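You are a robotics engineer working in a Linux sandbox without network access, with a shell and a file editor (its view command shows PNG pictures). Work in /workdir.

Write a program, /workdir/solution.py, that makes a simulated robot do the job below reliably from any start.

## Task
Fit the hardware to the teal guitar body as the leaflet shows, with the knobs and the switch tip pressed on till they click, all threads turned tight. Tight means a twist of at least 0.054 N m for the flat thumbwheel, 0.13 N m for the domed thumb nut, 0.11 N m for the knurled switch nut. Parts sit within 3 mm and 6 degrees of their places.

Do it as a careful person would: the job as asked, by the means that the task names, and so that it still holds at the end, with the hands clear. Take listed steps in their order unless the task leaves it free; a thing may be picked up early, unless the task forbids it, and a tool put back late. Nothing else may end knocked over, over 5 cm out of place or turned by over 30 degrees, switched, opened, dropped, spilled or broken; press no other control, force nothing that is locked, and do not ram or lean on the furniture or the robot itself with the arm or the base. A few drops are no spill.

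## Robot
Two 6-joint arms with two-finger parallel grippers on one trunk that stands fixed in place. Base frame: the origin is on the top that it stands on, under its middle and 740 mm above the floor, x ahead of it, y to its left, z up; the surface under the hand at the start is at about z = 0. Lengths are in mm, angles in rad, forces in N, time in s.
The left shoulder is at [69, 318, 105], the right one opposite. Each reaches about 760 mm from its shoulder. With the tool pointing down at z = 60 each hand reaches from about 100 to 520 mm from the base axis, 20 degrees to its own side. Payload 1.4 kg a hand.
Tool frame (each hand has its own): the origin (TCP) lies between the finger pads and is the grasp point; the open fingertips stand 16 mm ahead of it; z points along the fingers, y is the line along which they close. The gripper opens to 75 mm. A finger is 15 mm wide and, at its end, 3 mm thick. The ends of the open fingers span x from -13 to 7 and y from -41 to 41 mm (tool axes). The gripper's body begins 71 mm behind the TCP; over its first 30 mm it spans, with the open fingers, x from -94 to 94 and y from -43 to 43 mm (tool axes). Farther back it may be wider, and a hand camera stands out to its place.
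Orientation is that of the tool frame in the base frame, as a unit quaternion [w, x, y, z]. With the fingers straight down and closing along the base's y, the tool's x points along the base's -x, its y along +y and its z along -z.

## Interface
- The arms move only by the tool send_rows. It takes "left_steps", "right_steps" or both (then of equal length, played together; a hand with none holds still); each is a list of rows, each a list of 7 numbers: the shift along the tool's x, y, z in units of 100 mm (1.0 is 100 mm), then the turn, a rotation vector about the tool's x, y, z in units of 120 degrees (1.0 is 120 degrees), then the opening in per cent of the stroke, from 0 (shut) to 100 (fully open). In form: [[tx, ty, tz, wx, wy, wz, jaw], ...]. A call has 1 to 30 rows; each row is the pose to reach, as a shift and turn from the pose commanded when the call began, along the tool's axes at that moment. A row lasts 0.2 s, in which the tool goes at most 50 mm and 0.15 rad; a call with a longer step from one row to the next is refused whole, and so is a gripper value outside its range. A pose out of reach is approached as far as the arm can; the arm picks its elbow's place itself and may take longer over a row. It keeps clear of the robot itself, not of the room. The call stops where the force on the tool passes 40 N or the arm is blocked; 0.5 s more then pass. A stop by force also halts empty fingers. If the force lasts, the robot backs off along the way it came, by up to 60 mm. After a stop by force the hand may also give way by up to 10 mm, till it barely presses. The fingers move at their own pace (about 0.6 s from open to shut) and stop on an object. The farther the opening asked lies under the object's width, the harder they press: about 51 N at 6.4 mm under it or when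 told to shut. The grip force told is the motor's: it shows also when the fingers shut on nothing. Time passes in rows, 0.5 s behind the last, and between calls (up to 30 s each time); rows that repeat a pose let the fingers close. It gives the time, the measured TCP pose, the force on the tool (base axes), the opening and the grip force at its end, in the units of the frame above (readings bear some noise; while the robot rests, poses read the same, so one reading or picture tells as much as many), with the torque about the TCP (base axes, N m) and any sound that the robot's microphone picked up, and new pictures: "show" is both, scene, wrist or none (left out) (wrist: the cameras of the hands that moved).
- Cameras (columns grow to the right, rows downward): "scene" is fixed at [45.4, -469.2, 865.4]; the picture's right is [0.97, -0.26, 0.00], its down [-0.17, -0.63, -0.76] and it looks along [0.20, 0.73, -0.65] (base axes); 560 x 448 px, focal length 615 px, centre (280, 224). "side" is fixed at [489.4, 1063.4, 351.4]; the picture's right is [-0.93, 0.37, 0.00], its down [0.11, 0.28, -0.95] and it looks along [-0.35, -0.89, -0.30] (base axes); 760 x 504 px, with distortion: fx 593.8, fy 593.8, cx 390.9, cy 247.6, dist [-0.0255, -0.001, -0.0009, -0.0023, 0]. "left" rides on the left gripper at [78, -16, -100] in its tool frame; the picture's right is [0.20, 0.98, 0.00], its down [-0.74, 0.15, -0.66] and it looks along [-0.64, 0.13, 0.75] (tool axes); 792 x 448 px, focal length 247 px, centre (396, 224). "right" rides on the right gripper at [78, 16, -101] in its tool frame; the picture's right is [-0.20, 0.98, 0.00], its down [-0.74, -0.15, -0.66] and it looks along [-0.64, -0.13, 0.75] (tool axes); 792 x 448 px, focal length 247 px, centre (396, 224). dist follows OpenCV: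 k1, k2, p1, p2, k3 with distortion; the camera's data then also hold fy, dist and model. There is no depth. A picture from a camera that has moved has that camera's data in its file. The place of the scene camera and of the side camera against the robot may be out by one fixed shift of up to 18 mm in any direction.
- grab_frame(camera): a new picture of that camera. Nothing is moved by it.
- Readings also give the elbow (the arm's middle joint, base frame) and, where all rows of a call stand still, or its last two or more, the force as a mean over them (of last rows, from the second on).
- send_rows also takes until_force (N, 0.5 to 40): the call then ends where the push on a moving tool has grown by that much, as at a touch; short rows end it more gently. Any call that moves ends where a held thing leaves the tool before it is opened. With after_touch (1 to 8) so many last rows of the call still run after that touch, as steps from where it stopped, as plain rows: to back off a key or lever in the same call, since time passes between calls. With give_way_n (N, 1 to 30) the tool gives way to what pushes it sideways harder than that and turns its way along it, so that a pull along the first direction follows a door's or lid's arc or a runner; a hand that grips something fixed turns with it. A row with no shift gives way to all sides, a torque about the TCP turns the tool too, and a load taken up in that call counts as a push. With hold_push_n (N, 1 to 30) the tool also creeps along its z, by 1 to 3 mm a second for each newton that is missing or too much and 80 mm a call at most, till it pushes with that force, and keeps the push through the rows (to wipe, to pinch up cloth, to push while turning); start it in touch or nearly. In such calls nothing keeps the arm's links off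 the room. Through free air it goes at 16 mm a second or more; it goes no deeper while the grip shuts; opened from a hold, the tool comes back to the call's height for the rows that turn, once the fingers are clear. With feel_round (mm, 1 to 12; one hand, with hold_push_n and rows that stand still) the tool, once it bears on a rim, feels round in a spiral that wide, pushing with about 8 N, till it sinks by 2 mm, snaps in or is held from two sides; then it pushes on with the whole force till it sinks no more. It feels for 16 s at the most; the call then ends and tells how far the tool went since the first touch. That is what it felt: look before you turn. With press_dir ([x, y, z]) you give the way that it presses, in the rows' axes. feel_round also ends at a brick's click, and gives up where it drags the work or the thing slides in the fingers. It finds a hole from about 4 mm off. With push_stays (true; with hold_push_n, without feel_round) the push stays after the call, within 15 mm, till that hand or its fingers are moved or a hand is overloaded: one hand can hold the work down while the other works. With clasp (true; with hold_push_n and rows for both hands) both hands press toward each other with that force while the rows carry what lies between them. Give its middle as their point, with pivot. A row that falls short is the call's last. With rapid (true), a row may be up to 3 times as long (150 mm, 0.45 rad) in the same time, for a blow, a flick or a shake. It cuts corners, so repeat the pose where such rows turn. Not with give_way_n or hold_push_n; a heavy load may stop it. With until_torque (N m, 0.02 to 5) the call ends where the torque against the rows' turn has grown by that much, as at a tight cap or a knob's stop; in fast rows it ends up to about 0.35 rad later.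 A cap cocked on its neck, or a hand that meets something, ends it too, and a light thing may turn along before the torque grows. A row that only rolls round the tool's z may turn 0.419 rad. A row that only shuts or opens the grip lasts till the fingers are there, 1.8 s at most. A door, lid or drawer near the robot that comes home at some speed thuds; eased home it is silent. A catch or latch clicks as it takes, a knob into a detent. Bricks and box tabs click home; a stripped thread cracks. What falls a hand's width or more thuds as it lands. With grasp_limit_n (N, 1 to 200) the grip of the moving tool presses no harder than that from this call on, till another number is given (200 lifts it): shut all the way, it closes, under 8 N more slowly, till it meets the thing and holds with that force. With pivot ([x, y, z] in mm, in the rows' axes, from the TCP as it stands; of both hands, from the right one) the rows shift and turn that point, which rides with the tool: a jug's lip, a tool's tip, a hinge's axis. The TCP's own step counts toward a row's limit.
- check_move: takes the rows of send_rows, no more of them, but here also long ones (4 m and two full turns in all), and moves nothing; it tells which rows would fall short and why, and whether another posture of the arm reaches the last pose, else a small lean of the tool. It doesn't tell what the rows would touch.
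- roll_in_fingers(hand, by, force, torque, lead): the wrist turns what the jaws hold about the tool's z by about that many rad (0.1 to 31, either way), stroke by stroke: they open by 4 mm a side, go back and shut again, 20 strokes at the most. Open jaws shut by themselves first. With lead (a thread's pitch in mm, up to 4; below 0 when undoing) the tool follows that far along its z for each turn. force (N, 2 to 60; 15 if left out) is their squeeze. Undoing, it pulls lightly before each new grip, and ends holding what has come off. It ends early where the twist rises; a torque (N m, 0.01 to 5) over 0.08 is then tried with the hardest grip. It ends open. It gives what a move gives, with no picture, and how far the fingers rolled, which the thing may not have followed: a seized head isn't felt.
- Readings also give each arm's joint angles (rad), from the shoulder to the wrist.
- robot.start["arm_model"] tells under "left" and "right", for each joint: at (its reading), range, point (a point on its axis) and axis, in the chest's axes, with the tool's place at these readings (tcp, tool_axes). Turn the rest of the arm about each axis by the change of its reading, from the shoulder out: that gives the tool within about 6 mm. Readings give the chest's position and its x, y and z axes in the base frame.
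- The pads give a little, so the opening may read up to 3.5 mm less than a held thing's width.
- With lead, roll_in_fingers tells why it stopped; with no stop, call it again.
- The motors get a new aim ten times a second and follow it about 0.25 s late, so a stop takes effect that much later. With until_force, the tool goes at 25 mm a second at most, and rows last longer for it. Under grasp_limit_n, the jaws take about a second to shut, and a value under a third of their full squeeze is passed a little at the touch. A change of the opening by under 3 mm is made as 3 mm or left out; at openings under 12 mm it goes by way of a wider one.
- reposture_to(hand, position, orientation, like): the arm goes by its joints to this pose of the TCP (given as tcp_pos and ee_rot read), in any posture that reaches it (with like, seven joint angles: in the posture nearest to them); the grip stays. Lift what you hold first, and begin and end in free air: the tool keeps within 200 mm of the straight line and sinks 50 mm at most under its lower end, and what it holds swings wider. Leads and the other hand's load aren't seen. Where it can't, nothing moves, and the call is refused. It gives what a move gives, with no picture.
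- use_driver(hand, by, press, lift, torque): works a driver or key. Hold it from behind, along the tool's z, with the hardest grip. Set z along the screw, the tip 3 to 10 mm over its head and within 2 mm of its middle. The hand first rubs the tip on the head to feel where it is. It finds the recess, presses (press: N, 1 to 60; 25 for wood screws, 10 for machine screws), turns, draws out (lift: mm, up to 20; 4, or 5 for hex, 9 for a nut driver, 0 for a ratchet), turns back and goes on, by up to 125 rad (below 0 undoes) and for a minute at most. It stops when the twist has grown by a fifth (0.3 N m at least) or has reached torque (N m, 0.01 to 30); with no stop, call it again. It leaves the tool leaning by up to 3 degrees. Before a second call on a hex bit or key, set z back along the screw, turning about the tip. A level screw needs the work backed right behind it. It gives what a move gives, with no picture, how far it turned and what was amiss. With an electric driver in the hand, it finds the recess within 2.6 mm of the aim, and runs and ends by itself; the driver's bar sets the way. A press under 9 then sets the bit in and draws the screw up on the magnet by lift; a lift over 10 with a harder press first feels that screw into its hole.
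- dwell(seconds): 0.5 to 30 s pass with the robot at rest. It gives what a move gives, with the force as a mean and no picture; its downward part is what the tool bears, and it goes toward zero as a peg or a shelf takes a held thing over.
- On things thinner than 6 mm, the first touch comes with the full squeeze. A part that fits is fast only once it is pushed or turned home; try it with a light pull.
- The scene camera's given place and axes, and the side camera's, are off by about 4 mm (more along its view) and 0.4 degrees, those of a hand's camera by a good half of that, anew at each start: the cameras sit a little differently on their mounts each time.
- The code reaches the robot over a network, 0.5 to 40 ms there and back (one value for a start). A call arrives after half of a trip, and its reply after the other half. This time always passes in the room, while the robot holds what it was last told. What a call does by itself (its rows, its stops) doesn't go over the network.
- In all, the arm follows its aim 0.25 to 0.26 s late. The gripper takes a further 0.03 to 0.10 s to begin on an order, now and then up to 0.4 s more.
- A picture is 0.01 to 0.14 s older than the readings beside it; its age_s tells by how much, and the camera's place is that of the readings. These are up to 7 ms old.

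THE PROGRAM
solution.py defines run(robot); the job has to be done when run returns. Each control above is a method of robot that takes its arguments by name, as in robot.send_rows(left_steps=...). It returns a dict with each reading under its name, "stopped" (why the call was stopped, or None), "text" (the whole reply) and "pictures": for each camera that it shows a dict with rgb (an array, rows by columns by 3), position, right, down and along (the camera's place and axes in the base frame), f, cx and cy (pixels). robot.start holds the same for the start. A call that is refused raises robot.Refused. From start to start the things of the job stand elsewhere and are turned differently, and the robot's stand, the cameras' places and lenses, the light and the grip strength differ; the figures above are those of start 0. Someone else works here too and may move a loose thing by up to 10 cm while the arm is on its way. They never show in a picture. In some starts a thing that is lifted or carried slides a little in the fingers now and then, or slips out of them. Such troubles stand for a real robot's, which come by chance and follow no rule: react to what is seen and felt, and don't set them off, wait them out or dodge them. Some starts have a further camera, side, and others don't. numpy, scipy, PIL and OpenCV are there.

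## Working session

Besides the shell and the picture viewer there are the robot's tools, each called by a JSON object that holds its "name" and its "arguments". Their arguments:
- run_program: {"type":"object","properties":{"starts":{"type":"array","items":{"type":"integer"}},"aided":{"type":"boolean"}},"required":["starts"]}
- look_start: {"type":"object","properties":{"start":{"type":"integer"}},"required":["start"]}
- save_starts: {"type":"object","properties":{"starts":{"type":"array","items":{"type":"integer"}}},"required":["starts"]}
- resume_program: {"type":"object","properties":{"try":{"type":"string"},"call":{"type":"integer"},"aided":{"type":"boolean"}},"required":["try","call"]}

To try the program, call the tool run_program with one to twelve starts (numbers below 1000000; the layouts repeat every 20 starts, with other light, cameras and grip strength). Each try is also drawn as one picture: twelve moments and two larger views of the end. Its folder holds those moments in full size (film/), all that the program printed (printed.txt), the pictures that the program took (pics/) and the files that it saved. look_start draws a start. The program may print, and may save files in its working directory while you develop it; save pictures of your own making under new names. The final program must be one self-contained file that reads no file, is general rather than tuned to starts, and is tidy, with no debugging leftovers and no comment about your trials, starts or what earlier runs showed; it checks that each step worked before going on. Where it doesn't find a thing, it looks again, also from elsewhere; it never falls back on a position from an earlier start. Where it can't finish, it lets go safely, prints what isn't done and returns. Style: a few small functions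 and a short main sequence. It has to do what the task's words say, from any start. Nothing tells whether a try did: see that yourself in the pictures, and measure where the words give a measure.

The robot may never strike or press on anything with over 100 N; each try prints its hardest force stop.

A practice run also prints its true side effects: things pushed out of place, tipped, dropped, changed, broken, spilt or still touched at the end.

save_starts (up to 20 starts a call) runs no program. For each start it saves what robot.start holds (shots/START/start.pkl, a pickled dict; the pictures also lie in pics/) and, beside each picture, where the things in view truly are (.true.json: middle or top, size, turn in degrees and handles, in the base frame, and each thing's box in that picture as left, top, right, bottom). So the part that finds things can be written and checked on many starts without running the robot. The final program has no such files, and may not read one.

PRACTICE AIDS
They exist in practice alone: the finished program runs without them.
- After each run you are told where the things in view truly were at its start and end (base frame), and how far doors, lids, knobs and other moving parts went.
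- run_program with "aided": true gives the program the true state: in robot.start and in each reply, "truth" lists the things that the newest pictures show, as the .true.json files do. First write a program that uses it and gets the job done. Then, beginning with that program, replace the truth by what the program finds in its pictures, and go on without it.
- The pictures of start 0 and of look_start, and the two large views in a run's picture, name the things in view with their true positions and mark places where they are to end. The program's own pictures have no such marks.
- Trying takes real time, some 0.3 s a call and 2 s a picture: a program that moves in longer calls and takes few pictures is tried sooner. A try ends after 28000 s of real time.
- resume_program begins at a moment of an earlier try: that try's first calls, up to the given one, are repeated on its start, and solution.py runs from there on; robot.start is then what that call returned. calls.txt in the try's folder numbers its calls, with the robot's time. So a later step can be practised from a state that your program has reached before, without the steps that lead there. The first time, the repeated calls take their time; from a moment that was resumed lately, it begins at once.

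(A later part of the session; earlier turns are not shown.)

```bash
cd /workdir; ls; wc -l src/*.py
```

```text
dev
pics
runs
shots
solution.py
solution_clean_v1.py
src
src_v3
src_v4
src_v5
src_v6
src_v7
start0
view
   94 src/10_geometry.py
  160 src/20_shapes.py
  186 src/30_vision.py
  260 src/40_arm.py
   98 src/50_body.py
   95 src/60_parts.py
  296 src/70_fetch.py
  218 src/80_fit.py
  120 src/90_main.py
 1527 total
```

```bash
cd /workdir; cat src/10_geometry.py src/20_shapes.py src/30_vision.py
```

```text
"""Fit the hardware to the teal guitar body, in the order of the leaflet.

Everything is measured with the hand cameras, by fitting the outlines of known
shapes to the edges in a picture. Lengths are in mm and angles in degrees.
"""
import contextlib
import functools
import itertools
import re
from dataclasses import dataclass, field

import cv2
import numpy as np
from scipy import fft

inv, norm, rad = np.linalg.inv, np.linalg.norm, np.radians


class Trouble(Exception):
    """A step did not work out."""


class Lost(Exception):
    """The job cannot be finished."""


# ------------------------------------------------------------------ poses

def twist(x):
    """The pose for a shift and a rotation vector (rad)."""
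    pose = np.eye(4)
    pose[:3, :3], pose[:3, 3] = cv2.Rodrigues(np.array(x[3:], float))[0], x[:3]
    return pose


def untwist(pose):
    return np.r_[pose[:3, 3], cv2.Rodrigues(np.ascontiguousarray(pose[:3, :3]))[0].ravel()]


def shift(x=0.0, y=0.0, z=0.0):
    return twist([x, y, z, 0, 0, 0])


def turn(degrees, axis=(0, 0, 1)):
    return twist([0, 0, 0, *rad(degrees) * np.array(axis, float)])


def apply(pose, points):
    return np.asarray(points) @ pose[:3, :3].T + pose[:3, 3]


def bearing(vector):
    return np.degrees(np.arctan2(vector[1], vector[0]))


def tilt(pose):
    """The angle between a pose's z axis and the vertical."""
    return np.degrees(np.arccos(min(1.0, abs(pose[2, 2]))))


def spread(x, y, z, lean, yaw):
    """Standard deviations of a pose."""
    return np.r_[x, y, z, rad([lean, lean, yaw])]


def span(reach, step=0.5):
    return np.arange(-reach, reach + step / 2, step)


def upright(pose):
    return shift(*pose[:3, 3]) @ turn(bearing(pose[:3, 0]))


def leant(degrees):
    """A hand's pose, tipped back toward its camera."""
    return turn(-degrees, (0, 1, 0))


def pointed(hand, way, degrees):
    """A hand's pose, leant about the fingertips so that they point a way."""
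    heading = rad(bearing(way))
    return shift(*hand[:3, 3]) @ turn(degrees, (np.sin(heading), -np.cos(heading), 0)) @ shift(*-hand[:3, 3]) @ hand


def poised(hand, height):
    """A hand's pose, raised a little and then drawn back along its fingers."""
    return shift(z=6) @ hand @ shift(z=height - 6)


def line(start, end, step, angle):
    """Poses from one to another, in even steps no longer than so many mm and rad."""
    move = untwist(inv(start) @ end)
    count = int(max(norm(move[:3]) / step, norm(move[3:]) / angle)) + 1
    return [start @ twist(move * k / count) for k in range(1, count + 1)]


# ------------------------------------------------------------------ shapes
# A shape is a list of convex point sets: solids, and flat marks such as holes.
# A part stands on its origin, with its long side along x.

def disc(radius, z, x=0.0, y=0.0):
    angle = rad(np.arange(0, 360, 12))
    return np.c_[x + radius * np.cos(angle), y + radius * np.sin(angle), np.full(30, z)]


def plate(length, width, z, corner=0.0, x=0.0, y=0.0):
    angle = rad(np.arange(7.5, 360, 15))
    rim = np.c_[np.cos(angle), np.sin(angle)]
    rim = np.sign(rim) * [length / 2 - corner, width / 2 - corner] + corner * rim / rim.max()
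    return np.c_[rim + [x, y], np.full(24, z)]


def lathe(profile, x=0.0, y=0.0):
    return np.vstack([disc(radius, z, x, y) for radius, z in profile])


def bar(length, width, foot, top, corner=0.0, bevel=0.0, x=0.0, y=0.0):
    return np.vstack([plate(length - 2 * cut, width - 2 * cut, z, max(corner - cut, 0), x, y)
                      for cut, z in ((0, foot), (0, top - bevel), (bevel, top))])


def peg(radius, foot, top, x, y):
    return lathe([(radius, foot), (radius, top - 1), (radius - 0.8, top)], x, y)


# A hand's frame lies between the fingertips, with z up the fingers and x away from the camera.
TCP = shift(z=15) @ turn(180, (0, 1, 0))
FINGER_CUTS = [(-6.1, 5.6, -0.1, 3.1, 1.0), (-5.9, 24.7, 0.4, 5.8, 22.9), (-6.2, 76.7, 4.3, 28.8, 79.0)]


def fingers(gap):
    """The lower and upper halves of both fingers."""
    cuts = [np.array([[front, gap / 2 + inner, z], [front, gap / 2 + outer, z], [back, gap / 2 + inner, z]])
            for front, back, inner, outer, z in FINGER_CUTS]
    return [np.vstack(cuts[k:k + 2]) * [1, side, 1] for side in (1, -1) for k in (0, 1)]


# The body's origin is on its top, in the middle of the cavity next to the bridge.
# Its edge is rounded off beyond the outline of the flat top.
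BODY_HEIGHT, BODY_ROUNDING = 44.0, 5.0
BODY_OUTLINE = np.float32([
    (-80.2, 153.1), (-104.7, 140.2), (-122.5, 123.8), (-134.9, 104.3), (-141.8, 82.3), (-143, 59.6), (-138.5, 36.4),
    (-128.9, 11.4), (-98.7, -46.1), (-95.2, -56.5), (-93, -68.3), (-93.6, -81.4), (-98.2, -96.6), (-112, -129.9),
    (-116.1, -149.2), (-115.6, -165.1), (-111.4, -181.2), (-104.6, -193.7), (-95.2, -202.1), (-88.1, -203.8),
    (-79.3, -201.1), (-72, -193.7), (-65.9, -182.4), (-55.4, -156), (-49.7, -148.9), (-45.1, -146.6),
    (-37.5, -148.9), (-24.6, -160), (-13.7, -163.3), (-1.9, -163.4), (27.8, -159.9), (44.8, -161.2), (49.2, -162.4),
    (56.3, -174.2), (61.2, -187.7), (70.6, -227.5), (75.7, -239), (86.3, -248.2), (93.1, -250.3), (100.7, -248.7),
    (104.6, -245.4), (112.8, -234.5), (119.2, -214.9), (121.9, -190.8), (120.3, -167.5), (114.8, -144.4),
    (99.6, -104), (95.2, -86.4), (95, -71.2), (97.9, -56.8), (104.1, -40.6), (128.7, 7.4), (137.4, 29.7),
    (142.8, 51.2), (144.5, 71.9), (143, 91.4), (138.6, 105.5), (132.8, 111.9), (126.7, 113.2), (101.8, 107),
    (90.1, 105.7), (76.6, 108.3), (63.3, 116), (52.1, 125.5), (32.9, 143.8), (22.4, 152), (11.9, 157.7),
    (-0.5, 161.6), (-24.5, 163.7), (-52.3, 160.9)])
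LEAFLET_FOOT = shift(168, 335, -BODY_HEIGHT)
BRIDGE_CAVITY, NECK_CAVITY, JACK_CAVITY, SWITCH = (0, 0), (0, -76), (-78, -32), (72, -90)
POSTS, STUDS = [(-37, 46), (37, 46)], [(-41, 88), (41, 88)]
NECK_POTS, TAIL_POTS = [(-110, 26), (-80, 58)], [(-116, 84), (-82, 122)]
POTS = NECK_POTS + TAIL_POTS
CAVITIES = [plate(71.4, 39.4, 0, 0, *BRIDGE_CAVITY), plate(71.4, 39.4, 0, 0, *NECK_CAVITY),
            plate(19.4, 41.4, 0, 0, *JACK_CAVITY), plate(44, 45.2, 0, 0, 0, -135.7)]
PEGS = ([peg(1.9, 1.9, 22.7, *at) for at in POSTS] + [lathe([(5.1, 0), (5.1, 1.9)], *at) for at in POSTS]
        + [peg(2.9, 2, 11.8, *at) for at in POTS] + [lathe([(4.7, 0), (4.7, 2)], *at) for at in POTS]
        + [peg(2.8, 0, 21.6, *at) for at in STUDS] + [peg(5.7, 0, 11, *SWITCH), peg(1.8, 11, 26.4, *SWITCH)])


# Least and most brightness, warmth and greenness of a finish, against the bench round it.
GOLD, CHROME = ((-9, -9, 0.07), (9, 9, 9)), ((-1, -9, -9), (9, -0.02, 0.04))
BLACK, CREAM = ((-9, -9, -9), (-0.2, 0.12, 0.05)), ((0.15, -9, -9), (9, 0.07, 0.09))
ORANGE = ((-0.5, 0.3, -9), (9, 9, 9))


@dataclass(eq=False)
class Kind:
    """A kind of part."""
    name: str
    size: tuple     # length, width and height
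    finish: tuple
    solids: list    # the outlines that a camera can rely on
    marks: list     # holes and other flat outlines on them
    face: list      # its level outlines as seen from above, all at about one height
    grip: float = 0  # the height at which the fingertips hold it

    shape = property(lambda self: self.solids + self.marks)
    round = property(lambda self: self.size[0] == self.size[1])

    def footprint(self, margin=0.0, z=0.0):
        length, width = np.add(self.size[:2], 2 * margin)
        return plate(length, width, z, width / 2 if self.round else max(margin, 0) + 2)

    def volume(self):
        return np.vstack([self.footprint(), self.footprint(0, self.size[2])])


def poles(z):
    return [disc(2.6, z, x, y) for x in range(-25, 26, 10) for y in (-9, 9)]


def holes(radius, z, apart):
    return [disc(radius, z, x) for x in (-apart / 2, apart / 2)]


def knob(name, finish):
    return Kind(name, (23.6, 23.6, 16), finish, [lathe([(11.8, 0), (11.8, 13), (11.4, 15)])], [disc(7.1, 16)],
                [disc(11.6, 15), disc(7.1, 15)])


BOBBINS = [bar(68, 18.6, 2.5, 25.3, 8.7, 0.5, 0, y) for y in (-9.2, 9.2)]
JACK = Kind('jack plate', (55, 28, 18), CHROME, [bar(55, 27.5, 12, 14.5, 12.3, 0.6), plate(54, 26.5, 14.5, 11.8)],
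            [disc(3, 18)], [plate(55, 27.3, 14.3, 12.3), disc(3, 14.3)], grip=10)
GOLD_PICKUP = Kind('gold pickup', (70, 38, 26), GOLD, [bar(70, 37.8, 0, 25, 2.6, 1.5)], poles(25.3),
                   [plate(69, 37, 25, 2), *poles(25)], grip=14)
BLACK_PICKUP = Kind('black pickup', (70, 38, 26), BLACK, [bar(69.6, 37.6, 0, 2.5, 1.5), *BOBBINS], poles(25.7),
                    [plate(68, 37, 25.4, 8.7), *poles(25.4)], grip=14)
WASHER = Kind('washer', (34, 34, 4), CREAM, [lathe([(17.1, 0), (17.1, 4)])], [disc(6.2, 4)], [disc(17, 4), disc(6.2, 4)])
WHEEL = Kind('thumbwheel', (21, 21, 6), GOLD, [lathe([(10.6, 0), (10.6, 5.2), (10, 5.8)])], [disc(2.2, 5.8), disc(10.3, 5.7)],
             [disc(10.5, 5.6), disc(2.1, 5.6)])
RING = Kind('ring', (90, 48, 8), CREAM, [bar(90, 47.8, 0, 7.6, 1.3)], [plate(71.5, 39.3, 7.6)],
            [plate(90, 48, 7.6, 1.3), plate(71.5, 39.3, 7.6)])
NUT = Kind('switch nut', (19.5, 19.5, 6), BLACK, [lathe([(9.7, 0), (9.7, 5.8)])], [], [disc(9.7, 3), disc(5.6, 3)])
TAILPIECE = Kind('tailpiece', (102, 18, 14), CHROME, [bar(102, 18, 11.5, 14, 7, 2.4)], holes(3.3, 14, 82),
                 [plate(101, 17, 13.5, 7), *holes(3.3, 13.5, 82)])
BRIDGE = Kind('bridge', (90, 14, 13), GOLD, [bar(90, 13.8, 0, 10, 6, 1)], holes(2.3, 10, 74),
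              [plate(90, 14, 10, 6), *holes(2.3, 10, 74)])
TIP = Kind('switch tip', (10.4, 10.4, 16), CREAM, [lathe([(5.2, 0), (5.2, 13.2), (3.5, 16)])], [], [disc(5.2, 13)])
DOME = Kind('domed nut', (18, 18, 13), CHROME, [lathe([(9, 0), (9, 9.3)]), lathe([(9, 9.3), (8, 10.6), (5.5, 12), (0.5, 13)])],
            [], [disc(9, 9.5)])
ORANGE_KNOB, BLACK_KNOB = knob('orange knob', ORANGE), knob('black knob', BLACK)


@dataclass(eq=False)
class Step:
    """A part and its place on the body."""
    kind: Kind
    at: tuple
    entry: float        # the height of its foot where it meets its peg or rim
    seat: float         # and where it is home
    yaw: float = 0
    torque: float = 0   # N m that make its thread tight
    clicks: bool = False

    starts_on_top = property(lambda self: self.kind in (NUT, DOME))

    def pose(self, height):
        return shift(*self.at, height) @ turn(self.yaw)


LEAFLET = [Step(JACK, JACK_CAVITY, 0, -12.3, yaw=90), Step(GOLD_PICKUP, BRIDGE_CAVITY, 0, -12.5),
           Step(BLACK_PICKUP, NECK_CAVITY, 0, -12.5),
           Step(WASHER, SWITCH, 11, 0), *[Step(WHEEL, at, 22.7, 1.9, torque=0.054) for at in POSTS],
           *[Step(RING, at, 10, 0) for at in (BRIDGE_CAVITY, NECK_CAVITY)],
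           Step(NUT, SWITCH, 11, 4, torque=0.11), Step(TAILPIECE, (0, 88), 21.6, 0), Step(BRIDGE, (0, 46), 22.7, 7.7),
           Step(TIP, SWITCH, 26.4, 15, clicks=True), *[Step(DOME, at, 21.6, 14, torque=0.13) for at in STUDS],
           *[Step(ORANGE_KNOB, at, 11.8, 1, clicks=True) for at in NECK_POTS],
           *[Step(BLACK_KNOB, at, 11.8, 1, clicks=True) for at in TAIL_POTS]]
KINDS = list({step.kind: None for step in LEAFLET})


# ------------------------------------------------------------------ fitting shapes to pictures

def teal(colour):
    return (colour[..., 1] - colour[..., 0]) / (colour[..., 1] + colour[..., 0] + 20)


def sample(image, pixels):
    grid = np.asarray(pixels, np.float32).reshape(-1, np.shape(pixels)[-2], 2)
    values = cv2.remap(image, grid, None, cv2.INTER_LINEAR, borderMode=cv2.BORDER_REPLICATE)
    return values.reshape(np.shape(pixels)[:-1] + image.shape[2:])


def tones(colour):
    """Brightness, warmth (red to blue) and greenness of colours, as logarithms."""
    mix = np.float32([[0.3, 0.5, 0.2], [1, 0, -1], [-0.5, 1, -0.5]])
    return np.log(colour + np.float32(12)) @ mix.T


def grain(image, faint):
    """The direction of the edges in an image, as complex numbers of twice its angle and a size up to 1."""
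    down, across = (cv2.Sobel(image, cv2.CV_32F, *order, scale=1 / 8).reshape(*image.shape[:2], -1)
                    for order in ((0, 1), (1, 0)))
    return ((across + 1j * down) ** 2).sum(2) / ((across ** 2 + down ** 2).sum(2) + faint ** 2)


def colour_grain(image):
    return grain(tones(image) * np.float32([1, 1.5, 1.5]), 0.025)


@dataclass
class Fit:
    pose: np.ndarray        # in the camera's frame
    weight: np.ndarray      # what the edges tell about a twist of that pose
    edges: int              # points of the outline that lie on an edge
    support: float          # their share of the visible outline


class View:
    """A picture of a hand camera, with the pose of the camera."""

    def __init__(self, picture, arm):
        self.image = cv2.GaussianBlur(picture['rgb'].astype(np.float32), (0, 0), 0.6)
        self.focal, self.centre = picture['f'], np.array([picture['cx'], picture['cy']]) - 0.5
        self.joints, self.gap, self.camera = arm.joints, arm.gap, arm.hand @ arm.mount
        self.hidden = np.zeros(self.image.shape[:2], np.uint8)
        self.hidden[300:, 170:620] = 1
        self.hide(fingers(self.gap), inv(arm.mount))

    def grain(self):
        lines = colour_grain(self.image)
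        return np.dstack([lines.real, lines.imag])

    def bench_tones(self):
        colours = tones(self.image[:200:4, ::4]).reshape(-1, 3)
        wooden = (colours[:, 1] > 0.1) & (colours[:, 2] < 0.1)
        return np.median(colours[wooden] if wooden.any() else colours, axis=0)

    def project(self, pose, points):
        points = apply(pose, points)
        return points[..., :2] / np.maximum(points[..., 2:], 5) * self.focal + self.centre

    def hull(self, pose, points):
        return cv2.convexHull(np.round(self.project(pose, points)).astype(np.int32))

    def hide(self, shape, pose):
        for solid in shape:
            cv2.fillConvexPoly(self.hidden, self.hull(pose, solid), 1)
            cv2.polylines(self.hidden, [self.hull(pose, solid)], True, 1, 5)

    def shows(self, pixels):
        inside = ((pixels > 3) & (pixels < np.array(self.hidden.shape[::-1]) - 4)).all(-1)
        column, row = np.moveaxis(np.where(inside[..., None], pixels + 0.5, 0).astype(int), -1, 0)
        return inside & (self.hidden[row, column] == 0)

    def rim(self, pose):
        """Points at which the sight passes over the body's far edge, and their outward normals in the picture."""
        sides = np.roll(BODY_OUTLINE, -1, 0) - BODY_OUTLINE
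        k, share = np.array([(k, at / length) for k, length in enumerate(norm(sides, axis=1))
                             for at in np.arange(1.5, length, 3)]).T
        along = np.c_[sides, 0 * sides[:, 0]][k.astype(int)]
        centres = np.c_[BODY_OUTLINE[k.astype(int)], 0 * k - BODY_ROUNDING - 0.25] + share[:, None] * along
        outward = np.cross(along, inv(pose)[:3, 3] - centres)
        outward /= norm(outward, axis=1)[:, None]
        points, normals = centres + BODY_ROUNDING * outward, outward @ pose[:2, :3].T
        far = (outward[:, 2] > 0.05) & (apply(pose, points)[:, 2] > 30)
        return np.c_[points, normals / norm(normals, axis=1)[:, None], 0 * k][far]

    def outline(self, shape, pose, screens=(), of_body=False):
        """Visible points on a shape's outlines, and their outward normals in the picture."""
        heights = np.full(self.hidden.shape, -1e3, np.float32)
        for solid in sorted([*shape, *screens], key=lambda points: points[:, 2].max()):
            if np.ptp(solid[:, 2]) > 0 and apply(pose, solid)[:, 2].min() > 10:
                cv2.fillConvexPoly(heights, self.hull(pose, solid), solid[:, 2].max())
        found = [self.rim(pose) if of_body else np.zeros((0, 6))]
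        for solid in shape:
            if apply(pose, solid)[:, 2].min() > 10:
                pixels = self.project(pose, solid)
                start = cv2.convexHull(pixels.astype(np.float32), returnPoints=False).ravel()
                end = np.roll(start, -1)
                side = pixels[end] - pixels[start]
                length = norm(side, axis=1) + 1e-9
                along = np.arange(1, min(length.sum(), 3000), 2.0)
                k = np.searchsorted(np.cumsum(length), along)
                share = 1 - (np.cumsum(length)[k] - along) / length[k]
                points = solid[start[k]] + share[:, None] * (solid[end[k]] - solid[start[k]])
                normals = side[k, ::-1] * [1, -1] / length[k, None]
                found.append(np.c_[points, normals, np.full(len(k), solid[:, 2].max())])
        points, normals, top = np.split(np.vstack(found), [3, 5], axis=1)
        pixels = self.project(pose, points)
        seen = np.flatnonzero(self.shows(pixels))
        outer, inner = (heights[tuple(np.round(pixels[seen] + step * normals[seen]).astype(int).T[::-1])]
                        for step in (2.5, -1.5))
        seen = seen[(outer < points[seen, 2] + 0.5) & (inner < top[seen, 0] + 0.1)]
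        return points[seen], normals[seen]

    def edges(self, pixels, normals, reach, on_teal):
        """How far along each normal the likeliest edge lies, and how strong it is."""
        steps = np.arange(-reach - 3, reach + 3.1, 0.5)
        line, across = pixels[:, None] + steps[:, None] * normals[:, None], normals[:, None, ::-1] * [1, -1]
        colours = sum(sample(self.image, line + side * across) for side in (-1, 0, 1)) / 3
        slope = norm(colours[:, 6:-4] - colours[:, 4:-6], axis=2)
        inner, outer, steps = colours[:, 1:-9], colours[:, 9:-1], steps[5:-5]
        strength = slope / np.sqrt(20 + (inner + outer).mean(2) / 2)
        inner, outer = teal(inner[on_teal]), teal(outer[on_teal])
        strength[on_teal] *= np.clip([(outer - inner) / 0.15, outer / 0.1 + 0.5, (0.12 - inner) / 0.1], 0, 1).prod(0)
        peaks = (slope[:, 1:-1] >= slope[:, 2:]) & (slope[:, 1:-1] > slope[:, :-2])
        strength = strength[:, 1:-1] * peaks * np.exp(-(steps[1:-1] / reach) ** 2)
        row, best = np.arange(len(pixels)), strength.argmax(1)
        left, middle, right = (slope[row, best + k] for k in range(3))
        return steps[best + 1] + 0.25 * (left - right) / np.minimum(left - 2 * middle + right, -1e-6), strength[row, best]

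    def fit(self, shape, guess, doubt, reaches=(4, 3, 2, 2), screens=(), of_body=False, start=None):
        """Move a shape from a guessed pose, no further than doubt suggests, onto the picture's edges."""
        pose = guess if start is None else start
        for reach in reaches:
            points, normals = self.outline(shape, pose, screens, of_body)
            if len(points) < 6:
                return Fit(pose, np.zeros((6, 6)), 0, 0.0)
            pixels = self.project(pose, points)
            offset, strength = self.edges(pixels, normals, reach, of_body & (points[:, 2] >= 0))
            goal, trust = (pixels * normals).sum(1) + offset, np.clip(strength / 0.6 - 0.5, 0, 1)
            for _ in range(3):
                seen = apply(pose, points)
                error = goal - (self.project(pose, points) * normals).sum(1)
                pull = np.c_[normals, -(normals * seen[:, :2]).sum(1) / seen[:, 2]] * self.focal / seen[:, 2:]
                pull = pull @ pose[:3, :3]
                slopes = np.c_[pull, np.cross(points, pull)]
                weights = trust / (1 + (4 * error / reach) ** 2) / (reach / 2) ** 2
                weight = slopes.T @ (slopes * weights[:, None])
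                away = untwist(inv(guess) @ pose) / doubt ** 2
                pose = pose @ twist(np.linalg.solve(weight + np.diag(doubt ** -2), slopes.T @ (weights * error) - away))
        hits = trust * (abs(error) < 0.9)
        return Fit(pose, weight, int(hits.sum()), hits.mean())

    def agreement(self, shape, pose, screens=()):
        """How well the picture's edges run along each point of a shape's outlines, from -1 to 1."""
        points, normals = self.outline(shape, pose, screens)
        if len(points) < 4:
            return np.zeros(1)
        pixels, expected = self.project(pose, points), (normals @ [1, -1j]) ** 2
        return np.max([(sample(self.grain, pixels + side * normals) @ [1, 1j] * expected).real for side in (-0.5, 0.5)], 0)

    def snap(self, kind, pose, xs, ys):
        """A part's pose, shifted within its own plane to where its outlines best match the picture."""
        points, normals = self.outline(kind.shape, pose)
        if len(points) < 4:
            return pose
        shifts = np.array(list(itertools.product(xs, ys, [0])))
        pixels = self.project(pose, points + shifts[:, None])
        match = (sample(self.grain, pixels) @ [1, 1j] * (normals @ [1, -1j]) ** 2).real * self.shows(pixels)
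        return pose @ shift(*shifts[match.mean(1).argmax()])

    def likeness(self, kind, pose):
        """How much a part at a pose looks like the picture, up to 1."""
        whole = self.agreement(kind.shape, pose).mean()
        return min(whole, self.agreement(kind.marks, pose, kind.solids).mean() + 0.25) if kind.marks else whole

    def from_above(self, plane, xs, ys):
        """The picture, redrawn on a grid in a plane; and where that is seen."""
        grid = np.stack(np.broadcast_arrays(xs[:, None], ys[None], 0), -1)
        pixels = self.project(inv(self.camera) @ plane, grid)
        return sample(self.image, pixels), self.shows(pixels)
```

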